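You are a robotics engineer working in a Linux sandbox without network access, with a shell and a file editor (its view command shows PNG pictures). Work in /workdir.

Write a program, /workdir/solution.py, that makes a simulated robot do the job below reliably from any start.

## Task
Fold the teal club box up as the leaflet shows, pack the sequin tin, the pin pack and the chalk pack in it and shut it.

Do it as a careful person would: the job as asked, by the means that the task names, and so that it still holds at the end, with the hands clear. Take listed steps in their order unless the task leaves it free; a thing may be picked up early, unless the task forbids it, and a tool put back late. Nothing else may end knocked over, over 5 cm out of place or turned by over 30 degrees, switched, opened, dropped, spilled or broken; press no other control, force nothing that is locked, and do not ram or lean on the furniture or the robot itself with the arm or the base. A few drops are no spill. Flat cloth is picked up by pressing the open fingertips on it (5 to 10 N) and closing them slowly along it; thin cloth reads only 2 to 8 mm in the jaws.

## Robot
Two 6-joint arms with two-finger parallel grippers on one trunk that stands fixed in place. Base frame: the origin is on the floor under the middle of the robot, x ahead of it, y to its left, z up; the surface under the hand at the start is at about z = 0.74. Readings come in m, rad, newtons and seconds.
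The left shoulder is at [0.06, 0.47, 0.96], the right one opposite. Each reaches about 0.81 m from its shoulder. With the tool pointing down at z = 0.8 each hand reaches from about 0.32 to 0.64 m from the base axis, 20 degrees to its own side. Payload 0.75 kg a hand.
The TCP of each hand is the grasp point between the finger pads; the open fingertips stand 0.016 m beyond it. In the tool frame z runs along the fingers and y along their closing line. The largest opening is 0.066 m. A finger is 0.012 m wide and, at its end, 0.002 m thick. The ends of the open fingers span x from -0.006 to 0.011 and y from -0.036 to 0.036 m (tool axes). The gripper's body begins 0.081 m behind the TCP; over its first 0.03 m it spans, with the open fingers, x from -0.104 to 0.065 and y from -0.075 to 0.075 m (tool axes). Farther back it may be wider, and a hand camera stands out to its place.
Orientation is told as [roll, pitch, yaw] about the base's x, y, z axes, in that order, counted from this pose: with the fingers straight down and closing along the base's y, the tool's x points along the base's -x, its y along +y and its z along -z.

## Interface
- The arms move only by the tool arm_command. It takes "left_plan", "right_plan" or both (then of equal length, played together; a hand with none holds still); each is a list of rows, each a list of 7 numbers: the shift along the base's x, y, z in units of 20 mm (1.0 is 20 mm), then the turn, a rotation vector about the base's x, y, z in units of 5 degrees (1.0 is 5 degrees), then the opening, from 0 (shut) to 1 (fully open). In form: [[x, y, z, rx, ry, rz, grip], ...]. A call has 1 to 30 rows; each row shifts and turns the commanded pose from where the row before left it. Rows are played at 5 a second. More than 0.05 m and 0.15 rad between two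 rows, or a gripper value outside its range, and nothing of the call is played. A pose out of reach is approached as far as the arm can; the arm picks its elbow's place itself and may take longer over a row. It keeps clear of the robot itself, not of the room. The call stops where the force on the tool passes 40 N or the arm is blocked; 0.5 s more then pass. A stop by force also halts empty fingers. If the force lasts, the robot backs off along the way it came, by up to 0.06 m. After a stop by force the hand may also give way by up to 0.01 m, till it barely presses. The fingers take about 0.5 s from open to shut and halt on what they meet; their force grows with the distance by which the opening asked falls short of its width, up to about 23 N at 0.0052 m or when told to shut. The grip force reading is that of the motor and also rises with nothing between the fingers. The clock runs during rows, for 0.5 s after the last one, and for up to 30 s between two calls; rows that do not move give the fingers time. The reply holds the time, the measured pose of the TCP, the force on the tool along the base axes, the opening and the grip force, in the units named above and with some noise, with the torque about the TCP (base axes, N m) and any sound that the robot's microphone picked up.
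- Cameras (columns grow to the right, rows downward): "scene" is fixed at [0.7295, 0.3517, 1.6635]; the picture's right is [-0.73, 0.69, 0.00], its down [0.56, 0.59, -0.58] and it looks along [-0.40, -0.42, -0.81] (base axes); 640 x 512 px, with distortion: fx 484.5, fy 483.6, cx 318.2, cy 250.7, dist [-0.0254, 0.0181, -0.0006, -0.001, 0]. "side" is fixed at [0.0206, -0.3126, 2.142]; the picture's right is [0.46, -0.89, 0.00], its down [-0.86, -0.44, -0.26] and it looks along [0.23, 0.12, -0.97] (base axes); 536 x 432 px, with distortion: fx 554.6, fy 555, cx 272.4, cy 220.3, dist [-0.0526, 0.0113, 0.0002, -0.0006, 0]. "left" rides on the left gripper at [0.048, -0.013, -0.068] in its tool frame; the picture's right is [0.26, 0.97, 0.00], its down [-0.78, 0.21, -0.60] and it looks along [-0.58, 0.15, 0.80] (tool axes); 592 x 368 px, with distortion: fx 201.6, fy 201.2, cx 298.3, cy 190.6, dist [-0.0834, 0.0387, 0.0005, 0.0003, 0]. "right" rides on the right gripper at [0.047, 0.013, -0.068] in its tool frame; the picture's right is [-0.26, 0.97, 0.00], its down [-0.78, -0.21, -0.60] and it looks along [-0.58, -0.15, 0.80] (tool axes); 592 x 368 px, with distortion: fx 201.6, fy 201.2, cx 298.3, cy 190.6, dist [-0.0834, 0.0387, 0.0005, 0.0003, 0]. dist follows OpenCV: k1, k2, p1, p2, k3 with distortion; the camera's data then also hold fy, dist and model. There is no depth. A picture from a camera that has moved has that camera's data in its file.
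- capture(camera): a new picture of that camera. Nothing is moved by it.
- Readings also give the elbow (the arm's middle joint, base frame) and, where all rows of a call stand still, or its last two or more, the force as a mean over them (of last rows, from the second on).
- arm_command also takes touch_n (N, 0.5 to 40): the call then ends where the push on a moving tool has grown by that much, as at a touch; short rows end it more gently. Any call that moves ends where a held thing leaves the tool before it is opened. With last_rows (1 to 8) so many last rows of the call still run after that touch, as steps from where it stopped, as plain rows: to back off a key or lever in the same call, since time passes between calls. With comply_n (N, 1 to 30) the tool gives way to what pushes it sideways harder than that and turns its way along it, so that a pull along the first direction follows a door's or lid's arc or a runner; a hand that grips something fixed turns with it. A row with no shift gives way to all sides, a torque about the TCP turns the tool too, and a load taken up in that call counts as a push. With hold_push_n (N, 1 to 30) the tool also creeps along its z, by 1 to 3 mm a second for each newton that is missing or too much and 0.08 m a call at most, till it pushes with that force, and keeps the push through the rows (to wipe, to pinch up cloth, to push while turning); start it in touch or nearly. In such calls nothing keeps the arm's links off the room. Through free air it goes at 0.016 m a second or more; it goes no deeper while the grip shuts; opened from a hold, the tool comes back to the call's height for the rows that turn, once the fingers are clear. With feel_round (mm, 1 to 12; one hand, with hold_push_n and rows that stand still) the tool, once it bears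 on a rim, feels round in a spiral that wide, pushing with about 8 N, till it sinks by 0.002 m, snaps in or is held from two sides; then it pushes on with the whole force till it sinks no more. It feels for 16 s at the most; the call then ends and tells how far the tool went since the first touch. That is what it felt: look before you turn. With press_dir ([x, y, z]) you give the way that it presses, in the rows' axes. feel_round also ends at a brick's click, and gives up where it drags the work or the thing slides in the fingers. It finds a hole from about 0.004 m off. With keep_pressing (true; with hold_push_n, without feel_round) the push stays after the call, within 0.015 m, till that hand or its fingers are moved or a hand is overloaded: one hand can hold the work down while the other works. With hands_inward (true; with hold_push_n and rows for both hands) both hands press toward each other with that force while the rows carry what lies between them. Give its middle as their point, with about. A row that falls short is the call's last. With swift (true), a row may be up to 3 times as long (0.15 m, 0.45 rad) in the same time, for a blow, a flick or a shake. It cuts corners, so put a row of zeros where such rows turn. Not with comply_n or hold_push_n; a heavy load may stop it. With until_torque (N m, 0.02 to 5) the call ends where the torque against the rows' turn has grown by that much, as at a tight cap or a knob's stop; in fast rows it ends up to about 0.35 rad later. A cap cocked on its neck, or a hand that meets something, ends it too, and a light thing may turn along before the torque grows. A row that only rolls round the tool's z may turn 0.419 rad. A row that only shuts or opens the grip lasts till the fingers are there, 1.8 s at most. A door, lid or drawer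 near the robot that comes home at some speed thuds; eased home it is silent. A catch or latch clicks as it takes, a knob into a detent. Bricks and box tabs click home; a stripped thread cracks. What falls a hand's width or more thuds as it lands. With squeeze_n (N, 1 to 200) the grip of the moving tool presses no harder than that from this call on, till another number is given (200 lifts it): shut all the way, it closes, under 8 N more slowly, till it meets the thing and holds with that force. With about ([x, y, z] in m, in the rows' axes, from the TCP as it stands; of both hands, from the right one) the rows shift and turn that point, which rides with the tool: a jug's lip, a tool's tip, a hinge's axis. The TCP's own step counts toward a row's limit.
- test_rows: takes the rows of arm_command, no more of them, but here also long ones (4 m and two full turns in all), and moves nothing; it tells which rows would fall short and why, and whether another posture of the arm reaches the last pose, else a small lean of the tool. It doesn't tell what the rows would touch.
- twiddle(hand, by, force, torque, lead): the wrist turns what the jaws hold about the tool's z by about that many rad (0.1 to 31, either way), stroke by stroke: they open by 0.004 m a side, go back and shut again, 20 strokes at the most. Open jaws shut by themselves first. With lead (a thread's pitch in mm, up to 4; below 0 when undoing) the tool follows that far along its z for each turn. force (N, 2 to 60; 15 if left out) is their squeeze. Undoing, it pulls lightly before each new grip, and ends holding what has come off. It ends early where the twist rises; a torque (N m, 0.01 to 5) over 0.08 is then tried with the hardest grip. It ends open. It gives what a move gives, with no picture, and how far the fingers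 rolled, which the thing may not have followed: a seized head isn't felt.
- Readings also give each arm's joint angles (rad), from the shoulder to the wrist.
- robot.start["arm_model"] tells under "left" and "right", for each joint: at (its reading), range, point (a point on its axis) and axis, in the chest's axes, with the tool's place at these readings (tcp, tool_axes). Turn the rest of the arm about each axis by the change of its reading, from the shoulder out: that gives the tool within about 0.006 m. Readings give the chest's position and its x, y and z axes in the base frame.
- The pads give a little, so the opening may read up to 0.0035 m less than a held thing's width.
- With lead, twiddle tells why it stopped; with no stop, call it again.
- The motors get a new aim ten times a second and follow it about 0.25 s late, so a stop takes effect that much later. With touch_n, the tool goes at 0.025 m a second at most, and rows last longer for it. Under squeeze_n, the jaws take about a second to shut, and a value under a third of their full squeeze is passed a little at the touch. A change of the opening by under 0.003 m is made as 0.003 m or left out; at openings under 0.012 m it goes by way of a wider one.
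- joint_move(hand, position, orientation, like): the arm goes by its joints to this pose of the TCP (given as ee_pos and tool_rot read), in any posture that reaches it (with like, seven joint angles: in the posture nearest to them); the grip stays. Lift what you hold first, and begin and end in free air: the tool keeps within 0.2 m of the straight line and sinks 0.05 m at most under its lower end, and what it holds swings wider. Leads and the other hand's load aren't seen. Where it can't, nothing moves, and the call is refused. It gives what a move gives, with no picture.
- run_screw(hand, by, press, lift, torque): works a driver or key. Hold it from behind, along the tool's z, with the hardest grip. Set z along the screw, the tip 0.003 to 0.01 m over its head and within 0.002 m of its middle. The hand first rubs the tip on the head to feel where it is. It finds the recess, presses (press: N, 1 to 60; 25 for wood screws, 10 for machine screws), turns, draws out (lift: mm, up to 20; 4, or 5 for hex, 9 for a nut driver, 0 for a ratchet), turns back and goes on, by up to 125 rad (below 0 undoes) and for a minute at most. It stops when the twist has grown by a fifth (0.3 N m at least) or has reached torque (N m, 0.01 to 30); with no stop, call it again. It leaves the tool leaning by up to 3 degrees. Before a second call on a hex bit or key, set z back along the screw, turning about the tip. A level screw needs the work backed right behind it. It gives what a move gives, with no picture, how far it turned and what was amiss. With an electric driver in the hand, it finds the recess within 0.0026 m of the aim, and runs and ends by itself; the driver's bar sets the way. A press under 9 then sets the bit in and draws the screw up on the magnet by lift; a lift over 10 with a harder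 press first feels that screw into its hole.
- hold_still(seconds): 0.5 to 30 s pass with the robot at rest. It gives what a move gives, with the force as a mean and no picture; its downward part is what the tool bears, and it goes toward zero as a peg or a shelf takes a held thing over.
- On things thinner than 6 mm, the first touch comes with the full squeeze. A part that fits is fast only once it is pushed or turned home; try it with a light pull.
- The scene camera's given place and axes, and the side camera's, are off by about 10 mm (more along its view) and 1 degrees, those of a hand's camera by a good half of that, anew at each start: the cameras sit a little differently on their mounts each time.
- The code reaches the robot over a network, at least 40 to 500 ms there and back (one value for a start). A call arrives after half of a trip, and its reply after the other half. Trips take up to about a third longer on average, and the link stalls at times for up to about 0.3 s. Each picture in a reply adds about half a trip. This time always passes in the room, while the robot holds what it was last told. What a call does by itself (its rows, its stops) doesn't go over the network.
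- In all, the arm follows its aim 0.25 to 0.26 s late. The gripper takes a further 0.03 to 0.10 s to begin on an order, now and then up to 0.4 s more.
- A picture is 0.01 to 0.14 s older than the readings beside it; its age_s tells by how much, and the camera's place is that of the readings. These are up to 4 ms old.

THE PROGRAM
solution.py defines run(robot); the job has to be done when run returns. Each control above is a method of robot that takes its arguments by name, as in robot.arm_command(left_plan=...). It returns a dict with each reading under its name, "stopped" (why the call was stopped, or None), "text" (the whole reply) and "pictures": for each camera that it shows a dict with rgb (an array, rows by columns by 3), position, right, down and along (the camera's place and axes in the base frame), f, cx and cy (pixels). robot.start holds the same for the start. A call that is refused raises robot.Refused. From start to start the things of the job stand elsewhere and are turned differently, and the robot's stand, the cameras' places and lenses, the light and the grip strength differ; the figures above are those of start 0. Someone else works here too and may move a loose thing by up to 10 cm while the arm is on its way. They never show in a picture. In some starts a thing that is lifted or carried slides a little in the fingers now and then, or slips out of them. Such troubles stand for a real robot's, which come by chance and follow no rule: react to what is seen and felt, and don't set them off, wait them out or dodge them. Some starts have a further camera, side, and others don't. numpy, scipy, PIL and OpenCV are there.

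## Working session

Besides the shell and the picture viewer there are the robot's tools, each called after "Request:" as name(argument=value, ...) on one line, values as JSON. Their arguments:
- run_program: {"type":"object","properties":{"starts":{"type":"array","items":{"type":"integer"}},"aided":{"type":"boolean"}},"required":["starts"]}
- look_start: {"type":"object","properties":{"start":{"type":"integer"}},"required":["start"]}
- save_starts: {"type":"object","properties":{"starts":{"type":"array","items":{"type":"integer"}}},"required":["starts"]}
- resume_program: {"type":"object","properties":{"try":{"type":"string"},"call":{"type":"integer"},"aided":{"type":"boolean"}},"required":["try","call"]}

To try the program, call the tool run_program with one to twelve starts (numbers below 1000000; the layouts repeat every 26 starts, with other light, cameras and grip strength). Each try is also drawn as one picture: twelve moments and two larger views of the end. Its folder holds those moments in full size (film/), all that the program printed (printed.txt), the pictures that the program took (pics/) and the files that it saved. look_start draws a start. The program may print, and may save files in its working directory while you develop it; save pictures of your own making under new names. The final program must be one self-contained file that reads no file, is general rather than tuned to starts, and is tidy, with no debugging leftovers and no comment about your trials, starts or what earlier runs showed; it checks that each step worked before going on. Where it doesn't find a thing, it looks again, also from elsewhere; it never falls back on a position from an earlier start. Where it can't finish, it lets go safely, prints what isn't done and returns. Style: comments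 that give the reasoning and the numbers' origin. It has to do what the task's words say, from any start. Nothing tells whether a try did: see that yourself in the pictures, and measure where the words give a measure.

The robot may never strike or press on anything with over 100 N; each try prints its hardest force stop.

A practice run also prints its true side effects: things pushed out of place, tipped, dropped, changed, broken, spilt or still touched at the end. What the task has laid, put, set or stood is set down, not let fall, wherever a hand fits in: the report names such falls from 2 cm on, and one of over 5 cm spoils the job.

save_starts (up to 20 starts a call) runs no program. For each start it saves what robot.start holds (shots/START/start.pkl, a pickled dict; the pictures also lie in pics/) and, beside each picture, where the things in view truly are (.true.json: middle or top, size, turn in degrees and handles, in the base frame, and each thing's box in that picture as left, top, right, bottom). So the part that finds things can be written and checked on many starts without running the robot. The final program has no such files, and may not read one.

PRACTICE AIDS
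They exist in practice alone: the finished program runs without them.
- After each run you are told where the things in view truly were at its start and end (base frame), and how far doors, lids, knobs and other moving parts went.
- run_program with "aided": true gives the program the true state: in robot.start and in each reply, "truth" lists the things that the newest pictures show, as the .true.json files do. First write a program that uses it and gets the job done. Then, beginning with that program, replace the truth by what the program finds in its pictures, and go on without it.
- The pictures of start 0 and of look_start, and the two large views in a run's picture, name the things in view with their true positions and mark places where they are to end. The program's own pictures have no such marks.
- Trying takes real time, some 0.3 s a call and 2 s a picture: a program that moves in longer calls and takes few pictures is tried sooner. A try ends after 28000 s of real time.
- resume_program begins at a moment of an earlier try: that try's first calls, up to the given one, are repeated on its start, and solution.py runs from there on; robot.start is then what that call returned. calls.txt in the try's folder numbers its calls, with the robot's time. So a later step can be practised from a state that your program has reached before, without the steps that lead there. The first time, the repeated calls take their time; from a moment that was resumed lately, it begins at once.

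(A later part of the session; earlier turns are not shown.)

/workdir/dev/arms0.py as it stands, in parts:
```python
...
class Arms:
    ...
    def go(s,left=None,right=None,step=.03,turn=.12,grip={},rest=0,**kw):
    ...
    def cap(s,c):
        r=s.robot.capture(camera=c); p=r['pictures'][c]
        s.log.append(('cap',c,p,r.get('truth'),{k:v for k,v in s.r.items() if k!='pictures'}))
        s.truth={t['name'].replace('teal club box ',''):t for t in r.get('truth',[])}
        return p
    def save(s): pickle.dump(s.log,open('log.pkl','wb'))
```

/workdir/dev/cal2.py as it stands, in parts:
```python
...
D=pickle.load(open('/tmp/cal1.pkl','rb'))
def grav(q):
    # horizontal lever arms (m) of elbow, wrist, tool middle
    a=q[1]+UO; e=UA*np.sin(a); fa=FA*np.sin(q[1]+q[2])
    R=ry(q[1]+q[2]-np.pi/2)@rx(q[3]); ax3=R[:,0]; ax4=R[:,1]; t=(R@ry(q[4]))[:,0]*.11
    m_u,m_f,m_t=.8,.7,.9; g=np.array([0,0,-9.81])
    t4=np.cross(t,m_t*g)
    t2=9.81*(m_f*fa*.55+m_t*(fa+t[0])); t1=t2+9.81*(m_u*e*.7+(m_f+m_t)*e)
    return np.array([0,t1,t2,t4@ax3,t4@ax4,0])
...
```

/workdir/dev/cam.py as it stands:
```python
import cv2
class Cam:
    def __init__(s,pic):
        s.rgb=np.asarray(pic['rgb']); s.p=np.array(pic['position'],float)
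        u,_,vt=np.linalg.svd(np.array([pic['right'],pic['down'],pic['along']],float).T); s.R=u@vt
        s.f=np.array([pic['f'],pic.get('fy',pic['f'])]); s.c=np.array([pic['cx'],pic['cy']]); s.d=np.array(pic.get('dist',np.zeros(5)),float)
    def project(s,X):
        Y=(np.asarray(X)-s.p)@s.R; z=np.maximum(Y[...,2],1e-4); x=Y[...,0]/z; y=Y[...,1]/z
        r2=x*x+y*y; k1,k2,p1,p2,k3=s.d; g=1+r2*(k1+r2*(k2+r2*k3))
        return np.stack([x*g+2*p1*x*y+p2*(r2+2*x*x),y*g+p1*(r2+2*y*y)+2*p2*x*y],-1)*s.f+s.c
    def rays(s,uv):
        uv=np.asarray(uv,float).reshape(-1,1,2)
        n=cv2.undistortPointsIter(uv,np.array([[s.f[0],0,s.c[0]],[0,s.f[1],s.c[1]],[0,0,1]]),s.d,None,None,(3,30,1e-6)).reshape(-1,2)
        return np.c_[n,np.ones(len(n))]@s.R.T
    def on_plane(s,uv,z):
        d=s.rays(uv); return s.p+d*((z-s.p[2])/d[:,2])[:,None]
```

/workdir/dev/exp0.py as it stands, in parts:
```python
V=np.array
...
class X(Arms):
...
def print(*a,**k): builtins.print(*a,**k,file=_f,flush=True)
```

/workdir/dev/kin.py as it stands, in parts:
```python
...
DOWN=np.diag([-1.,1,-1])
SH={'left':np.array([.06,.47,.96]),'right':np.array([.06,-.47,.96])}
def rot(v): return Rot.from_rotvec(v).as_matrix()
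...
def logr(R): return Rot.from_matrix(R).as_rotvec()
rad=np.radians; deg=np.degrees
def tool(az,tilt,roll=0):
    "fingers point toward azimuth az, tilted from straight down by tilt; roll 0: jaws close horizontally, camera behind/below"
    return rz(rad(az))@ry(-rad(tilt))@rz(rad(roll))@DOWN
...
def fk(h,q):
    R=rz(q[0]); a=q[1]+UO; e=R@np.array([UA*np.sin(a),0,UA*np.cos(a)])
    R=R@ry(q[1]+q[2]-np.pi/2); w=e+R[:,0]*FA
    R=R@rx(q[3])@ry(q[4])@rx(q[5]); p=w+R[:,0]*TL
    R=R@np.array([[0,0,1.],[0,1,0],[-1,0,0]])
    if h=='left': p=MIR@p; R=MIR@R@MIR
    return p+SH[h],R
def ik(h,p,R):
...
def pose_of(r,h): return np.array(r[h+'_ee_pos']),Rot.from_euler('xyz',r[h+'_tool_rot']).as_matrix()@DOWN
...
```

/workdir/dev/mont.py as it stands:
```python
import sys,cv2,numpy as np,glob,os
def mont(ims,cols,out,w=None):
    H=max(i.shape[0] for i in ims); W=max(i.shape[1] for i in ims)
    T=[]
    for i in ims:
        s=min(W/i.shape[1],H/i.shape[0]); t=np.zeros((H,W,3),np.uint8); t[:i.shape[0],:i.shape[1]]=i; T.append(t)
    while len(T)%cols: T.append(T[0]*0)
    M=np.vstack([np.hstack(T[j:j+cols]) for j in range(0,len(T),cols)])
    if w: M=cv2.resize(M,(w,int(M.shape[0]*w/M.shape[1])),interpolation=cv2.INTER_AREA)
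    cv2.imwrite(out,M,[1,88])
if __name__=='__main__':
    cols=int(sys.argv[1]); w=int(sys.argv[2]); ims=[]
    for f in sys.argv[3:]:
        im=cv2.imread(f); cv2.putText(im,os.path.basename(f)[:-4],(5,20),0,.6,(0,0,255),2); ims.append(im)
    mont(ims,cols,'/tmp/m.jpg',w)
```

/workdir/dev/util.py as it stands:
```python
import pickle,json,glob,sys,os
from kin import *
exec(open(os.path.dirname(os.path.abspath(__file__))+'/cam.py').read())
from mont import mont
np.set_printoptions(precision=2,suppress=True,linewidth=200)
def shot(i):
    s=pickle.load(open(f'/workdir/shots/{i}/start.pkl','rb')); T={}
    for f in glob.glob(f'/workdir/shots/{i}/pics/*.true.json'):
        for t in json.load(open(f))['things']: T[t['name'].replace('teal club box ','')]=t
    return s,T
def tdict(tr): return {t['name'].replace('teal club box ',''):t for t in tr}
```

```bash
cd /workdir/dev
cat > lag1.py <<'EOF'
from util import *
for s in (11,12):
  L=pickle.load(open(f'../runs/011_start{s}/log.pkl','rb'))
  for h in SH:
    prev=None; print(s,h)
    for e in L:
        if e[0]!='go': continue
        qc=ik(h,*e[1][h]); q=ik(h,*pose_of(e[2],h))
        if prev is not None and np.abs(qc-prev).max()>1e-4: print('q',deg(q).round(),'move',deg(qc-prev).round(),'lag',deg(q-qc).round(2),'F',e[2][h+'_force'],e[2][h+'_torque'])
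        prev=qc
EOF
python3 lag1.py | head -48; python3 - <<'EOF'
import pickle
L=pickle.load(open('/workdir/runs/011_start11/log.pkl','rb'))
e=[e for e in L if e[0]=='go'][5]; print({k:v for k,v in e[2].items() if k!='truth'})
EOF
```

```text
11 left
q [56. 44. 57. 14. 69. 16.] move [ 24.  52. -54.  12.  -9.   4.] lag [-0.46 -1.45  2.36  1.16 -0.26 -0.8 ] F [-1.6, 3.5, 0.1] [0.04, -0.01, -0.06]
q [ 53.  19.  97.   0.  58. -84.] move [  -3.  -28.   44.  -13.  -15. -100.] lag [-0.03  1.54 -2.61  0.93  4.45 -0.6 ] F [2.1, -3.5, -0.3] [0.01, 0.02, 0.04]
q [ 51.  56.  33. -17.  71. 136.] move [ -2.  38. -66. -15.  16. 219.] lag [ 0.74  0.11  0.03 -1.29  1.12  0.35] F [-3.9, 5.1, -0.2] [-0.02, 0.01, -0.04]
q [ 43.  50.  41.  -3.  87. 131.] move [-8. -7.  8. 14. 17. -6.] lag [ 0.54  1.41 -0.51 -1.4   0.71  0.89] F [3.3, -3.7, 0.7] [-0.02, -0.04, 0.01]
q [ 68.  49.  61. -19.  46.  95.] move [ 25.   1.  17. -17. -40. -36.] lag [ 0.12 -0.6   1.64 -0.86 -0.73  1.3 ] F [0.8, -2.5, 0.0] [0.02, 0.03, 0.04]
q [ 53.  62.  41.  33.  65. -75.] move [ -15.   11.  -15.   51.   14. -171.] lag [-0.12  1.66 -3.18 -0.13  4.06  1.45] F [-2.9, 3.4, 0.1] [0.05, -0.01, 0.01]
q [ 38.  41.  80.  14.  42. -21.] move [-14. -21.  37. -21. -20.  58.] lag [-0.35  0.92 -0.26  1.96  1.59 -2.24] F [2.9, -2.3, -1.1] [0.01, 0.04, -0.05]
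q [ 57.  37.  65.   1.  77. -64.] move [ 18.  -6. -13. -13.  33. -45.] lag [-0.58  2.31 -2.    1.12  3.44 -0.1 ] F [0.1, -1.0, -1.2] [-0.04, -0.01, 0.05]
q [  50.   16.  102.    6.   51. -123.] move [ -7. -20.  37.   8. -27. -60.] lag [ 0.17  1.27 -2.38 -0.72  4.31  0.73] F [1.5, -2.3, -0.2] [0.04, 0.07, 0.0]
q [53. 46. 51.  7. 80. 45.] move [  4.  32. -55.  -0.  34. 168.] lag [-0.48 -1.29  1.88  0.41 -0.55 -0.28] F [-2.1, 2.7, 0.4] [-0.02, -0.06, 0.0]
q [48. 35. 84. -2. 59. 31.] move [ -5. -12.  34. -10. -21. -13.] lag [-0.46 -0.05  0.92  1.21 -0.11 -1.03] F [1.3, -2.4, -0.6] [-0.01, 0.02, 0.03]
q [ 35.  53.  53.  21.  73. -85.] move [ -13.   17.  -27.   23.   10. -118.] lag [-0.1   1.27 -2.83  0.18  4.38  0.74] F [-2.8, 1.7, -1.3] [0.0, 0.03, 0.03]
q [ 42.  42.  60.  13.  55. -65.] move [  8. -13.   8.  -9. -18.  21.] lag [-0.41  3.15 -4.16  1.01  4.72 -0.55] F [2.6, -3.1, -0.1] [0.0, 0.03, -0.05]
q [ 51.  50.  56.  -1.  61. -18.] move [ 10.  12.  -8. -15.  10.  49.] lag [-0.94 -0.34 -0.01  1.91  1.28 -1.75] F [-1.2, 1.2, 0.9] [0.03, 0.02, -0.03]
q [ 27.  -9. 110.   1.  79.   6.] move [-25. -60.  56.   3.  18.  23.] lag [-0.55  0.29 -1.56  1.28  1.66 -1.48] F [2.2, -2.5, 0.8] [0.0, -0.04, -0.07]
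11 right
q [ 27.  -9. 112.   0.  77.   8.] move [ 14. -17.  15.   0.   0.  -6.] lag [-0.33  0.01 -0.21  0.1   0.07  0.29] F [1.9, 1.3, 0.0] [0.01, -0.02, -0.03]
q [17. 23. 98. 40. 54.  2.] move [-10.  33. -15.  40. -22.  -6.] lag [ 0.16 -0.87  1.67 -0.26 -0.68  0.63] F [-2.0, -0.9, 0.5] [0.01, 0.02, 0.0]
q [ 70.  58.  40. -15.  73. 107.] move [ 52.  34. -56. -55.  17. 105.] lag [ 0.38  0.83 -1.15 -0.9   1.88 -0.1 ] F [-0.8, -2.2, 0.8] [-0.03, 0.04, 0.0]
q [ 32.   7. 131.  42.  19.  53.] move [-38. -51.  90.  63. -53. -61.] lag [ 0.94  0.19 -0.54 -6.53  0.12  7.09] F [2.2, 1.7, -0.7] [-0.04, 0.02, 0.01]
q [ 41.  13. 110.  -0.  50. -61.] move [  11.    7.  -22.  -51.   30. -105.] lag [-0.98 -0.51  0.44  1.69  0.82 -1.35] F [-1.5, -1.0, 0.5] [0.05, -0.02, -0.03]
q [  35.   29.  100.   23.   44. -155.] move [ -8.  15.  -8.  26.  -8. -96.] lag [-0.14  0.43 -1.   -0.49  3.3   0.8 ] F [-1.5, -1.3, 0.8] [0.02, -0.02, -0.04]
q [53. 41. 76. -3. 59. 88.] move [ 18.  13. -26. -25.  17. 243.] lag [ 0.16 -0.28  1.   -1.22  0.38  0.6 ] F [-1.8, -2.1, 0.1] [-0.02, 0.01, 0.03]
q [  55.   55.   50.    4.   66. -114.] move [   3.   13.  -24.    4.    4. -201.] lag [-0.68  1.21 -1.47  0.98  2.66 -0.29] F [-2.6, -3.4, 0.6] [-0.03, 0.03, -0.04]
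q [  59.   59.   37.   16.   76. -123.] move [  4.   3. -11.  13.   9. -10.] lag [-0.4   2.53 -3.86  0.23  3.94  0.7 ] F [-2.7, -5.2, 0.6] [-0.03, -0.02, -0.03]
q [ 67.  61.  31. -15.  80.  73.] move [  8.   4. -10. -30.   8. 197.] lag [ 0.01  0.44  0.41 -0.88  0.44  0.01] F [-2.2, -4.9, 0.0] [-0.03, 0.0, 0.04]
q [48. 35. 75. -5. 55. 61.] move [-20. -26.  44.  10. -24. -14.] lag [ 0.48  1.19  0.58 -1.37 -0.41  1.62] F [3.0, 3.8, -0.4] [-0.01, 0.0, 0.0]
q [  53.   37.   77.    2.   67. -115.] move [   7.    2.    4.    5.   10. -175.] lag [-0.59  0.76 -1.34  0.64  2.12  0.08] F [0.3, -1.0, 1.2] [0.02, -0.04, -0.02]
q [ 31.  20. 106.  34.  57.  11.] move [-23. -17.  27.  34.  -8. 126.] lag [ 0.58  0.44  0.38 -0.56 -0.63  0.44] F [2.3, 2.0, -1.4] [0.0, 0.0, 0.03]
q [ 24.  21.  99.  23.  62. -89.] move [ -6.   1.  -6. -13.   3. -99.] lag [-0.14  0.18  0.2   0.84  1.28  0.06] F [-2.9, -1.6, 0.4] [0.0, 0.0, -0.01]
q [ 55.  40.  70.   2.  63. -13.] move [ 31.  20. -30. -21.   3.  77.] lag [-0.32 -0.5   1.73  0.72 -0.47 -0.88] F [-1.4, -2.4, 0.1] [0.01, 0.0, 0.03]
q [ 27.  -9. 112.   0.  77.   7.] move [-28. -50.  43.  -1.  14.  19.] lag [ 0.04  0.01 -0.05  0.17  0.02 -0.4 ] F [1.8, 0.6, -0.2] [-0.02, 0.03, 0.03]
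12 left
q [54. 34. 86.  3. 55.  4.] move [ 22.  42. -25.   1. -23.  -7.] lag [-0.66 -1.16  1.65  1.37 -0.   -1.14] F [-1.6, 1.9, 1.0] [0.04, 0.02, 0.03]
q [43. 34. 82. -0. 54. 65.] move [-12.  -1.  -4.  -1.  -0.  59.] lag [ 0.31 -0.44  1.89 -0.28 -0.29  0.27] F [0.0, 0.4, -1.7] [-0.02, -0.06, -0.01]
q [ 48.  34.  85.  -1.  45. -12.] move [  7.   1.   4.  -3. -11. -75.] lag [-0.87 -1.18  0.45  2.24  1.18 -1.71] F [0.8, 0.1, 1.1] [0.02, 0.0, 0.0]
q [60. 48. 61. 12. 56. 25.] move [ 11.  14. -26.  15.  13.  36.] lag [-0.03 -1.21  2.27  0.44 -1.09 -0.63] F [-2.5, 2.4, 0.5] [0.02, -0.03, -0.06]
q [  38.   40.   68.   34.   65. -125.] move [ -22.  -11.   12.   24.    5. -153.] lag [ 0.13  2.45 -2.92 -1.47  3.85  2.55] F [2.6, -2.6, -0.4] [0.03, -0.01, 0.04]
q [ 59.  24.  90.   4.  36. -40.] move [ 21. -14.  20. -36. -28.  91.] lag [-0.94  0.74 -0.53  3.52  2.31 -3.49] F [1.4, -2.0, 0.0] [-0.01, 0.02, 0.0]
q [ 57.  49.  60. -14.  62.  36.] move [ -2.  27. -33. -15.  29.  73.] lag [ 0.09 -1.81  2.9   0.99 -0.87 -0.83] F [-1.9, 3.2, 0.5] [-0.04, 0.03, -0.05]
q [46. 33. 87. -6. 28. 20.] move [-11. -18.  29.   7. -35. -15.] lag [ 0.02  0.29  0.76  1.71  0.28 -1.29] F [2.7, -3.3, -0.9] [0.05, 0.01, -0.01]
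q [ 56.  50.  52. -18.  50. -17.] move [ 11.  18. -35. -13.  22. -37.] lag [-0.61 -1.16  1.72  2.7   0.36 -1.76] F [-2.1, 4.2, 0.8] [-0.07, 0.04, 0.06]
q [ 67.  46.  62. -18.  60. -14.] move [10. -7. 12.  0.  9.  4.] lag [-0.64  1.22 -0.59  2.34  1.04 -2.31] F [0.2, -1.3, -0.5] [-0.04, 0.0, -0.05]
q [ 55.  30.  92.  -3.  50. -79.] move [-12. -15.  31.  16. -12. -66.] lag [-0.32  0.74 -1.    1.64  3.17 -1.52] F [0.6, -3.5, -0.8] [0.01, -0.01, 0.01]
q [ 49.  39.  76.   7.  39. -30.] move [ -6.  10. -19.   8.  -9.  50.] lag [-0.35 -0.7   0.83  2.61  1.33 -2.84] F [-1.0, 2.1, 0.8] [-0.01, 0.05, -0.03]
q [  51.   37.   82.   19.   55. -137.] move [   2.   -5.    9.   16.   14. -112.] lag [-0.26  1.6  -1.68 -1.29  3.44  1.89] F [2.9, -2.7, -0.9] [0.06, 0.0, 0.01]
q [ 46.  43.  61.  20.  71. -40.] move [ -4.   8. -22.  -1.  17. 101.] lag [-0.36 -0.14  0.26  1.48  1.65 -1.11] F [-1.9, 1.9, 0.2] [-0.03, -0.03, -0.02]
{'stopped': None, 'text': "time_s: 29.7\nleft_ee_pos: [0.3278, 0.3, 1.0065]\nleft_tool_rot: [-0.016, 0.014, -0.346]\nleft_force: [0.2, -0.4, -0.1]\nleft_mean force: [0.53, -0.61, 0.19]\nleft_torque: [0.0, -0.01, 0.03]\nleft_opening: 0.0659\nleft_finger_force: 0.0\nleft_joint angles: [0.553, -0.113, 0.0, 1.881, 0.019, 1.384, 0.204]\nleft_elbow: [0.0809, 0.457, 1.2649]\nright_ee_pos: [0.3654, -0.203, 0.8778]\nright_tool_rot: [-0.12, -0.059, 1.791]\nright_force: [-1.5, -1.0, 0.5]\nright_mean force: [-1.76, -1.56, -0.21]\nright_torque: [0.05, -0.02, -0.03]\nright_opening: 0.0659\nright_finger_force: 0.0\nright_joint angles: [0.721, 0.232, 0.0, 1.913, -0.009, 0.864, -1.061]\nright_elbow: [0.1551, -0.3859, 1.2381]\nright joints allow a turn about the tool's z of: [4.014, -1.92]\nchest position: [-0.0001, 0.0001, 0.9601]\nchest axes: [[1.0, 0.0, 0.0], [0.0, 1.0, 0.0], [0.0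, 0.0, 1.0]]", 'time_s': 29.7, 'left_ee_pos': [0.3278, 0.3, 1.0065], 'left_tool_rot': [-0.016, 0.014, -0.346], 'left_force': [0.2, -0.4, -0.1], 'left_mean force': [0.53, -0.61, 0.19], 'left_torque': [0.0, -0.01, 0.03], 'left_opening': 0.0659, 'left_finger_force': 0.0, 'left_joint angles': [0.553, -0.113, 0.0, 1.881, 0.019, 1.384, 0.204], 'left_elbow': [0.0809, 0.457, 1.2649], 'right_ee_pos': [0.3654, -0.203, 0.8778], 'right_tool_rot': [-0.12, -0.059, 1.791], 'right_force': [-1.5, -1.0, 0.5], 'right_mean force': [-1.76, -1.56, -0.21], 'right_torque': [0.05, -0.02, -0.03], 'right_opening': 0.0659, 'right_finger_force': 0.0, 'right_joint angles': [0.721, 0.232, 0.0, 1.913, -0.009, 0.864, -1.061], 'right_elbow': [0.1551, -0.3859, 1.2381], "right joints allow a turn about the tool's z of": [4.014, -1.92], 'chest position': [-0.0001, 0.0001, 0.9601], 'chest axes': [[1.0, 0.0, 0.0], [0.0, 1.0, 0.0], [0.0, 0.0, 1.0]]}Exception ignored on flushing sys.stdout:
BrokenPipeError: [Errno 32] Broken pipe
```

View /workdir/runs/011_start11/film.png

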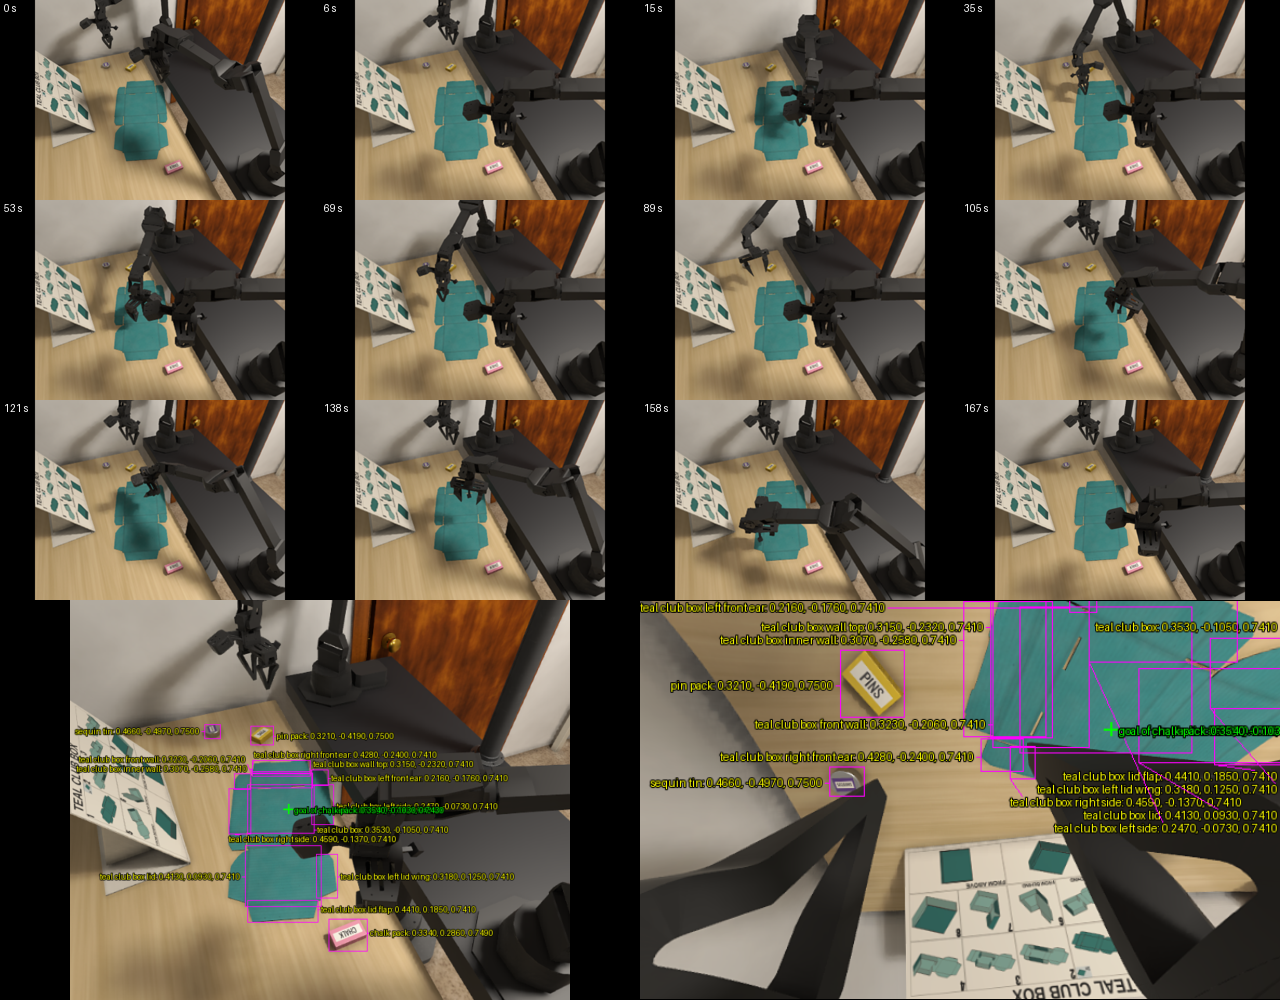

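```bash
cd /workdir/dev; cat > lag2.py <<'EOF'
from util import *
from scipy.optimize import least_squares
exec(open('cal2.py').read().split("for s,(b,rows)")[0].split("D=pickle.load(open('/tmp/cal1.pkl','rb'))")[1])
for s in (11,12,23):
  L=pickle.load(open(f'../runs/011_start{s}/log.pkl','rb')); st,_=shot(s)
  for h in SH:
    prev=None; D=[]
    for e in L:
        if e[0]!='go': continue
        qc=ik(h,*e[1][h]); q=ik(h,*pose_of(e[2],h))
        if prev is not None and np.abs(qc-prev).max()>1e-4 and q[4]>.4: D.append((e[1][h],q,qc-prev))
        prev=qc
    def res(x):
        o=[]
        for (p,R),q,mv in D:
            qc=ik(h,p+x[:3],R@rot(x[3:6])); o.append(q-qc+np.tanh(mv/.03)*x[6:12]-grav(q)*np.r_[0,x[12:16],0])
        return np.r_[np.concatenate(o)/.003,x[12:16]/.03]
    so=least_squares(res,np.zeros(16),loss='soft_l1'); x=so.x; e=res(x)[:-4].reshape(-1,6)*.003
    print(s,h,'rot0',deg(st[h+'_tool_rot']),'dp',x[:3]*1000,'E',deg(x[3:6]),'\n   fric',deg(x[6:12]),'sag deg/Nm',deg(x[12:16]),'res',deg(np.sqrt(np.mean(e**2,0))))
EOF
python3 lag2.py
```

```text
Traceback (most recent call last):
  File "/workdir/dev/lag2.py", line 18, in <module>
    so=least_squares(res,np.zeros(16),loss='soft_l1'); x=so.x; e=res(x)[:-4].reshape(-1,6)*.003
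  File "/workdir/dev/lag2.py", line 16, in res
    qc=ik(h,p+x[:3],R@rot(x[3:6])); o.append(q-qc+np.tanh(mv/.03)*x[6:12]-grav(q)*np.r_[0,x[12:16],0])
                                             ~^~~
TypeError: unsupported operand type(s) for -: 'float' and 'NoneType'
```

```bash
cd /workdir/dev; sed -i "s/so=least_squares(res,np.zeros(16),loss='soft_l1')/so=least_squares(res,np.full(16,1e-3),loss='soft_l1')/" lag2.py; python3 lag2.py
```

```text
11 left rot0 [ 1.2   0.57 -0.29] dp [ 0.5  -0.48 11.96] E [ 1.55 -0.62 -0.15] 
   fric [ 0.16  0.71  0.36 -0.11  0.05  0.21] sag deg/Nm [0.14 0.12 1.4  0.99] res [0.16 0.31 0.48 0.11 0.25 0.21]
11 right rot0 [-0.29  1.09  0.23] dp [1.54 1.74 6.56] E [-0.29 -1.2   0.02] 
   fric [0.18 0.63 0.37 0.1  0.07 0.4 ] sag deg/Nm [0.1  0.26 0.61 0.07] res [0.16 0.17 0.22 0.13 0.2  0.2 ]
12 left rot0 [ 0.97  0.69 -0.4 ] dp [-0.36 -0.3  13.13] E [ 1.14 -1.02 -0.09] 
   fric [0.22 0.71 0.34 0.24 0.03 0.46] sag deg/Nm [0.14 0.18 0.85 0.63] res [0.12 0.31 0.37 0.17 0.29 0.24]
12 right rot0 [-0.17  0.97  0.11] dp [ 2.98 -0.18  5.64] E [-0.09 -1.02  0.04] 
   fric [0.2  0.72 0.36 0.09 0.04 0.36] sag deg/Nm [0.13 0.19 0.33 0.22] res [0.14 0.29 0.54 0.17 0.33 0.26]
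23 left rot0 [ 1.32  0.57 -0.23] dp [-1.1   1.12 11.12] E [ 1.29 -0.6   0.08] 
   fric [0.28 0.74 0.37 0.04 0.02 0.4 ] sag deg/Nm [0.17 0.07 0.64 0.63] res [0.12 0.18 0.34 0.17 0.26 0.21]
23 right rot0 [-0.17  1.09  0.11] dp [-0.24 -0.42  8.03] E [-0.04 -1.   -0.01] 
   fric [ 0.23  0.72  0.42  0.1  -0.05  0.34] sag deg/Nm [0.18 0.07 0.23 0.51] res [0.09 0.15 0.32 0.14 0.23 0.2 ]
```

```bash
cd /workdir/dev
cat > e5.py <<'EOF'
def run(robot):
    A=X(robot); A.cap('scene')
    for h in SH: A.cmd[h]=(A.cmd[h][0],DOWN)
    def goj(h,p,R):
        q0=ik(h,*A.cmd[h]); q1=ik(h,p,R)
        A.go(**{h:[fk(h,q0+(q1-q0)*t) for t in np.linspace(0,1,max(2,int(np.abs(q1-q0).max()/.1)+2))[1:]]},rest=2,step=.045,turn=.14)
    goj('left',V([.40,.12,.90]),tool(-90,70))
    for ro in(0,45,90,135,180):
        goj('right',V([.40,-.12,.82]),tool(90,0,ro-90)); A.cap('left')
    A.go(grip={'right':0},rest=3); A.cap('left')
    for ro in(90,0):
        goj('right',V([.40,-.12,.82]),tool(90,0,ro-90)); A.cap('left')
    goj('right',V([.40,-.20,.88]),tool(90,0,-90)); A.cap('left')
    goj('right',V([.40,-.20,.88]),tool(90,0,0)); A.cap('left')
    goj('left',V([.40,.15,.86]),tool(-40,10))
    q={h:ik(h,*A.cmd[h]) for h in SH}
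    for d in [1]*8+[-1]*14+[1]*12:
        for h in SH: q[h]=q[h]+rad(.25)*d*V([1,1,-1 if h=='left' else 1,1,1,1])
        A.go(left=fk('left',q['left']),right=fk('right',q['right']))
    for k in range(3): A.go(left=A.cmd['left'],right=A.cmd['right'],rest=5)
    A.save()
EOF
cat kin.py cam.py box0.py outl_lib.py arms0.py exp0.py e5.py > ../solution.py
```

```text
(no output)
```

Request:
run_program(starts=[11], aided=true)

```text
start 11: the program ran to its end; ended at 89 s after 61 calls; force stops 0; side effects: none; picture: runs/012_start11/film.png
truly, at the start (base frame, m): teal club box middle [0.353, -0.105, 0.741], turned -17.0 degrees; sequin tin middle [0.466, -0.497, 0.75], turned 90.0 degrees; teal club box inside top [0.354, -0.103, 0.743], turned -17.0 degrees; pin pack middle [0.321, -0.419, 0.75], turned 35.0 degrees; chalk pack middle [0.334, 0.286, 0.749], turned 1.0 degrees; teal club box left back ear middle [0.278, 0.028, 0.741], turned to 0.0 degrees (shut 90.0, open 0.0); teal club box left side middle [0.247, -0.073, 0.741], turned to 0.0 degrees (shut 90.0, open 0.0); teal club box right front ear middle [0.428, -0.24, 0.741], turned to -0.0 degrees (shut 90.0, open 0.0); teal club box back wall middle [0.384, -0.003, 0.741], turned to -0.0 degrees (shut 90.0, open 0.0); teal club box left lid wing middle [0.318, 0.125, 0.741], turned to 0.0 degrees (shut 90.0, open 0.0); teal club box inner wall middle [0.307, -0.258, 0.741], turned to 0.0 degrees (shut 90.0, open 0.0); teal club box wall top middle [0.315, -0.232, 0.741], turned to -0.0 degrees (shut 90.0, open 0.0); teal club box lid middle [0.413, 0.093, 0.741], turned to 0.0 degrees (shut 90.0, open 0.0); teal club box front wall middle [0.323, -0.206, 0.741], turned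 to -0.0 degrees (shut 90.0, open 0.0); teal club box left front ear middle [0.216, -0.176, 0.741], turned to -0.0 degrees (shut 90.0, open 0.0); teal club box right back ear middle [0.489, -0.036, 0.741], turned to 0.0 degrees (shut 90.0, open 0.0)
truly, at the end (base frame, m): teal club box middle [0.353, -0.105, 0.741], turned -17.0 degrees; sequin tin middle [0.466, -0.497, 0.75], turned 90.0 degrees; teal club box inside top [0.354, -0.103, 0.743], turned -17.0 degrees; pin pack middle [0.321, -0.419, 0.75], turned 35.0 degrees; chalk pack middle [0.334, 0.286, 0.749], turned 1.0 degrees; teal club box lid middle [0.413, 0.093, 0.741], turned to 0.0 degrees (shut 90.0, open 0.0); teal club box front wall middle [0.323, -0.206, 0.741], turned to -0.0 degrees (shut 90.0, open 0.0); teal club box left lid wing middle [0.318, 0.125, 0.741], turned to 0.0 degrees (shut 90.0, open 0.0); teal club box lid flap middle [0.441, 0.185, 0.741], turned to 0.0 degrees (shut 90.0, open 0.0); teal club box right front ear middle [0.428, -0.24, 0.741], turned to -0.0 degrees (shut 90.0, open 0.0); teal club box wall top middle [0.315, -0.232, 0.741], turned to -0.0 degrees (shut 90.0, open 0.0); teal club box inner wall middle [0.307, -0.258, 0.741], turned to 0.0 degrees (shut 90.0, open 0.0); teal club box right side middle [0.459, -0.137, 0.741], turned to 0.0 degrees (shut 90.0, open 0.0); teal club box back wall middle [0.384, -0.003, 0.741], turned to -0.0 degrees (shut 90.0, open 0.0); teal club box right lid wing middle [0.51, 0.067, 0.741], turned to 0.0 degrees (shut 90.0, open 0.0); teal club box left back ear middle [0.278, 0.028, 0.741], turned to 0.0 degrees (shut 90.0, open 0.0)
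truly, parts that move: teal club box left back ear turns from 90 (shut) to 0 (open) degrees: 0 at the start, 0 to 0 on the way, 0 at the end; teal club box left side turns from 90 (shut) to 0 (open) degrees: 0 at the start, 0 to 0 on the way, 0 at the end; teal club box right front ear turns from 90 (shut) to 0 (open) degrees: -0 at the start, -0 to -0 on the way, -0 at the end; teal club box back wall turns from 90 (shut) to 0 (open) degrees: -0 at the start, -0 to -0 on the way, -0 at the end; teal club box left lid wing turns from 90 (shut) to 0 (open) degrees: 0 at the start, 0 to 0 on the way, 0 at the end; teal club box inner wall turns from 90 (shut) to 0 (open) degrees: 0 at the start, 0 to 0 on the way, 0 at the end; teal club box wall top turns from 90 (shut) to 0 (open) degrees: -0 at the start, -0 to -0 on the way, -0 at the end; teal club box lid turns from 90 (shut) to 0 (open) degrees: 0 at the start, 0 to 0 on the way, 0 at the end
```

```bash
cd /workdir; python3 dev/mont.py 3 1776 $(ls runs/012_start11/pics/*_left.png | tail -n +2 | sed -n '1p;2p;3p;5p;6p;7p;8p;9p;10p'); cd dev; cat > lag3.py <<'EOF'
from util import *
L=pickle.load(open('../runs/012_start11/log.pkl','rb'))
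G=[e for e in L if e[0]=='go'][-38:]
def jac(h,q):
    p,R=fk(h,q); J=np.zeros((6,6))
    for i in range(6):
        p1,R1=fk(h,q+np.eye(6)[i]*1e-6); J[:,i]=np.r_[p1-p,logr(R1@R.T)]/1e-6
    return J
for h in SH:
    q00=ik(h,*pose_of(G[0][2],h)); c0=ik(h,*G[0][1][h]); print(h,deg(q00))
    for e in G:
        qc=ik(h,*e[1][h]); q=ik(h,*pose_of(e[2],h)); W=np.r_[e[2][h+'_force'],e[2][h+'_torque']]
        print(deg(qc-c0)[0].round(2),deg(q-q00),jac(h,q).T@W)
EOF
python3 lag3.py
```

```text
left [43.21 24.19 97.26 -0.35 51.06  3.18]
0.0 [0. 0. 0. 0. 0. 0.] [-0.05  0.89  0.53 -0.04  0.02 -0.01]
0.25 [ 0.11 -0.08 -0.18 -0.03  0.15  0.12] [-0.13 -0.42 -0.04 -0.05  0.09 -0.01]
0.5 [ 0.56 -0.12 -0.49  0.04  0.61  0.64] [ 0.09  0.85  1.01 -0.01  0.36 -0.04]
0.75 [ 0.8  -0.05 -0.67  0.07  0.71  0.86] [ 0.23  0.23  0.36  0.01  0.17 -0.04]
1.0 [ 0.97 -0.06 -1.06  0.59  1.07  1.33] [ 0.05  0.17  0.78 -0.08  0.44 -0.07]
1.25 [ 1.3  -0.1  -1.07  0.53  1.13  1.7 ] [-0.09  0.11  0.34 -0.06  0.2  -0.01]
1.5 [ 1.56 -0.05 -1.12  0.99  1.08  1.73] [ 0.18  0.11  0.53 -0.02  0.35 -0.05]
1.75 [ 1.73  0.45 -1.5   1.17  1.53  1.8 ] [-0.09  0.56  1.06 -0.08  0.49 -0.04]
2.0 [ 1.99  0.5  -1.63  1.41  1.62  2.42] [ 0.02 -0.17  0.6  -0.03  0.46 -0.04]
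1.75 [ 1.97  0.52 -1.66  1.56  1.62  2.32] [ 0.12  0.01  0.47  0.04  0.3  -0.01]
1.5 [ 1.99  0.52 -1.67  1.48  1.54  1.87] [-0.29  0.02  0.29 -0.1   0.2   0.  ]
1.25 [ 1.56  0.58 -1.71  1.55  1.53  1.4 ] [0.11 0.02 0.18 0.08 0.08 0.05]
1.0 [ 1.48  0.58 -1.75  1.16  1.08  1.49] [ 0.12 -0.27 -0.68  0.05 -0.35  0.01]
0.75 [ 1.3   0.52 -1.44  0.59  0.76  1.26] [ 0.46  0.13 -0.49  0.15 -0.33  0.03]
0.5 [ 1.09  0.54 -1.24  0.41  0.55  1.16] [ 0.37  0.15 -0.38  0.18 -0.27  0.03]
0.25 [ 0.75  0.37 -0.97  0.19  0.41  0.85] [-0.08  0.23 -0.6  -0.01 -0.46  0.  ]
0.0 [ 0.51  0.04 -0.68 -0.22  0.07  0.36] [-0.19  0.19 -0.55  0.03 -0.42  0.06]
-0.25 [ 0.2  -0.13 -0.52 -0.33 -0.14  0.11] [ 0.19 -0.43 -1.25  0.12 -0.67  0.04]
-0.5 [-0.01 -0.22 -0.59 -0.44 -0.04 -0.02] [-0.11  0.27 -0.65 -0.   -0.52  0.03]
-0.75 [-0.15 -0.63 -0.13 -0.93 -0.59 -0.07] [ 0.08  0.11 -0.67  0.05 -0.45  0.  ]
-1.0 [-0.48 -0.77  0.11 -1.08 -0.79 -0.35] [ 0.51  0.29 -0.79  0.18 -0.57  0.03]
-1.25 [-0.73 -0.98  0.24 -1.18 -0.95 -0.93] [ 0.32  0.09 -0.74  0.16 -0.53  0.04]
-1.5 [-0.76 -1.49  0.82 -1.74 -1.41 -0.88] [ 0.24 -0.22 -1.22  0.09 -0.73  0.02]
-1.25 [-0.85 -1.46  0.79 -1.26 -1.25 -1.28] [ 0.15  0.12 -0.47  0.02 -0.37  0.02]
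-1.0 [-0.83 -1.53  0.85 -1.48 -1.07 -0.78] [ 0.22  0.45  0.19  0.09 -0.05 -0.01]
-0.75 [-0.81 -1.51  0.78 -1.15 -1.01 -0.74] [ 0.08  0.06 -0.08 -0.01 -0.07 -0.01]
-0.5 [-0.68 -1.5   0.69 -0.69 -0.54 -0.64] [ 0.19  0.32  0.52  0.02  0.22 -0.02]
-0.25 [-0.27 -1.55  0.71 -0.6  -0.57 -0.46] [-0.35  0.16  0.6  -0.14  0.38 -0.01]
0.0 [-0.09 -1.59  0.51 -0.37 -0.34  0.14] [-0.33  0.05  0.7  -0.14  0.42 -0.04]
0.25 [ 0.29 -1.22  0.16 -0.29  0.04  0.57] [-0.18  0.21  0.8  -0.08  0.44 -0.02]
0.5 [ 0.38 -0.94 -0.12  0.18  0.13  0.53] [ 0.03  0.2   0.75 -0.04  0.42 -0.03]
0.75 [ 0.88 -0.68 -0.39  0.11  0.49  1.14] [ 0.18  0.27  1.03  0.01  0.61 -0.07]
1.0 [ 0.87 -0.39 -0.69  0.94  0.89  1.14] [0.08 0.36 1.19 0.03 0.65 0.03]
1.25 [ 1.21 -0.13 -0.88  0.92  1.05  1.43] [ 0.14  0.2   0.94 -0.02  0.53 -0.05]
1.5 [ 1.65  0.16 -1.18  0.84  1.23  2.03] [ 0.23  0.52  1.05  0.04  0.51 -0.03]
1.5 [ 1.67  0.19 -1.27  0.84  1.3   2.05] [-0.14  0.17  0.59 -0.02  0.34  0.01]
1.5 [ 1.69  0.2  -1.24  0.83  1.2   2.08] [-0.12  0.45  0.85 -0.05  0.42 -0.01]
1.5 [ 1.7   0.23 -1.3   0.83  1.22  2.09] [ 0.18  0.05  0.6   0.01  0.38 -0.05]
right [ 38.48  22.9   94.68  -0.04  64.13 -51.56]
0.0 [0. 0. 0. 0. 0. 0.] [ 0.21 -0.06 -0.28  0.11 -0.19  0.01]
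0.25 [ 0.06 -0.03  0.03 -0.01  0.08  0.07] [-0.1  -0.33 -0.38 -0.08 -0.14 -0.05]
0.5 [0.17 0.01 0.11 0.36 0.65 0.02] [-0.17 -0.31 -0.43 -0.11 -0.19 -0.01]
0.75 [ 0.39 -0.01  0.44  0.47  0.63  0.14] [ 0.07 -0.47 -0.64 -0.03 -0.26 -0.05]
1.0 [0.68 0.   0.59 0.84 1.1  0.63] [-0.25 -0.76 -0.69 -0.14 -0.15 -0.02]
1.25 [0.83 0.26 0.84 1.18 1.24 0.63] [ 0.02 -0.59 -0.64 -0.04 -0.18 -0.04]
1.5 [1.09 0.46 1.05 1.54 1.54 0.87] [-0.11 -0.41 -0.18 -0.1   0.05 -0.02]
1.75 [1.54 0.58 1.5  1.51 1.53 1.18] [ 0.33 -0.35 -0.26  0.11 -0.02 -0.03]
2.0 [1.67 0.79 1.9  1.93 1.91 1.61] [ 0.01  0.17  0.46 -0.04  0.21 -0.05]
1.75 [1.75 0.81 1.97 1.92 2.06 1.71] [ 0.2  -0.01  0.59  0.09  0.38 -0.  ]
1.5 [1.75 0.9  1.81 1.46 1.86 1.56] [ 0.14  0.39  0.66  0.05  0.31 -0.01]
1.25 [1.3  0.84 1.72 1.42 1.57 1.22] [-0.28  0.36  0.33 -0.11  0.05  0.06]
1.0 [1.08 0.82 1.47 1.24 1.23 1.06] [ 0.32  0.18  0.02  0.13 -0.03 -0.01]
0.75 [0.92 0.83 1.35 0.91 0.87 0.52] [-0.12  0.62  0.25 -0.03 -0.08  0.02]
0.5 [0.66 0.78 1.1  0.4  0.63 0.42] [ 0.3   0.85  0.44  0.15 -0.05  0.01]
0.25 [ 0.28  0.5   0.8   0.46  0.5  -0.06] [ 0.03  0.12 -0.05  0.02 -0.06  0.02]
-0.0 [ 0.16  0.45  0.19  0.09  0.39 -0.09] [-0.24  0.37  0.43 -0.04  0.14  0.05]
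-0.25 [-0.14 -0.02  0.23 -0.26 -0.03 -0.3 ] [ 0.28  0.49  0.15  0.17 -0.09  0.02]
-0.5 [-0.54 -0.11  0.   -0.26 -0.17 -0.77] [0.08 0.75 0.63 0.07 0.08 0.04]
-0.75 [-0.7  -0.44 -0.16 -0.46 -0.56 -0.85] [ 0.47  0.48  0.26  0.21 -0.02  0.03]
-1.0 [-0.86 -0.53 -0.76 -0.82 -0.49 -0.97] [-0.11  0.37  0.09 -0.01 -0.08  0.05]
-1.25 [-1.14 -0.88 -0.71 -0.84 -1.18 -1.58] [0.33 0.49 0.29 0.22 0.   0.08]
-1.5 [-1.39 -1.03 -1.17 -1.3  -1.33 -1.74] [-0.2  -0.07 -0.21 -0.02 -0.1   0.05]
-1.25 [-1.39 -1.06 -1.2  -1.27 -1.43 -1.75] [-0.29  0.38 -0.11 -0.12 -0.22 -0.01]
-1.0 [-1.24 -1.05 -1.23 -1.33 -1.16 -1.18] [ 0.15 -0.19 -0.57  0.03 -0.31 -0.01]
-0.75 [-1.15 -1.1  -0.9  -0.86 -0.97 -1.24] [-0.08 -0.26 -0.66 -0.12 -0.32 -0.03]
-0.5 [-0.97 -1.12 -0.6  -0.48 -0.79 -1.06] [ 0.02 -0.37 -0.77 -0.02 -0.39 -0.  ]
-0.25 [-0.7  -1.11 -0.41 -0.33 -0.44 -1.02] [ 0.18 -0.66 -0.51  0.03 -0.05 -0.03]
-0.0 [-0.48 -0.94 -0.31  0.06  0.03 -0.57] [-0.28 -0.28 -0.17 -0.21  0.02 -0.06]
0.25 [ 0.04 -0.8  -0.14  0.01  0.13 -0.09] [ 0.18 -0.2  -0.35  0.05 -0.16 -0.02]
0.5 [ 0.18 -0.57  0.23  0.37  0.3  -0.1 ] [-0.1  -0.41 -0.58 -0.07 -0.2  -0.03]
0.75 [ 0.39 -0.22  0.57  0.66  0.73  0.28] [ 0.17 -0.01 -0.04  0.11 -0.02  0.02]
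1.0 [ 0.64 -0.08  0.94  0.71  0.71  0.52] [-0.14 -0.31 -0.47 -0.11 -0.16 -0.06]
1.25 [0.82 0.05 1.02 1.09 1.18 0.55] [-0.24 -0.31 -0.28 -0.16 -0.04 -0.05]
1.5 [0.99 0.34 1.34 1.46 1.44 1.09] [ 0.26 -0.26 -0.43  0.09 -0.15 -0.02]
1.5 [1.   0.34 1.43 1.5  1.4  1.08] [-0.16 -0.65 -0.4  -0.15 -0.   -0.08]
1.5 [1.05 0.35 1.47 1.5  1.36 1.02] [-0.17 -0.05  0.05 -0.12  0.06 -0.02]
1.5 [1.05 0.4  1.45 1.53 1.44 1.01] [-0.36 -0.26 -0.26 -0.17 -0.04 -0.01]
```

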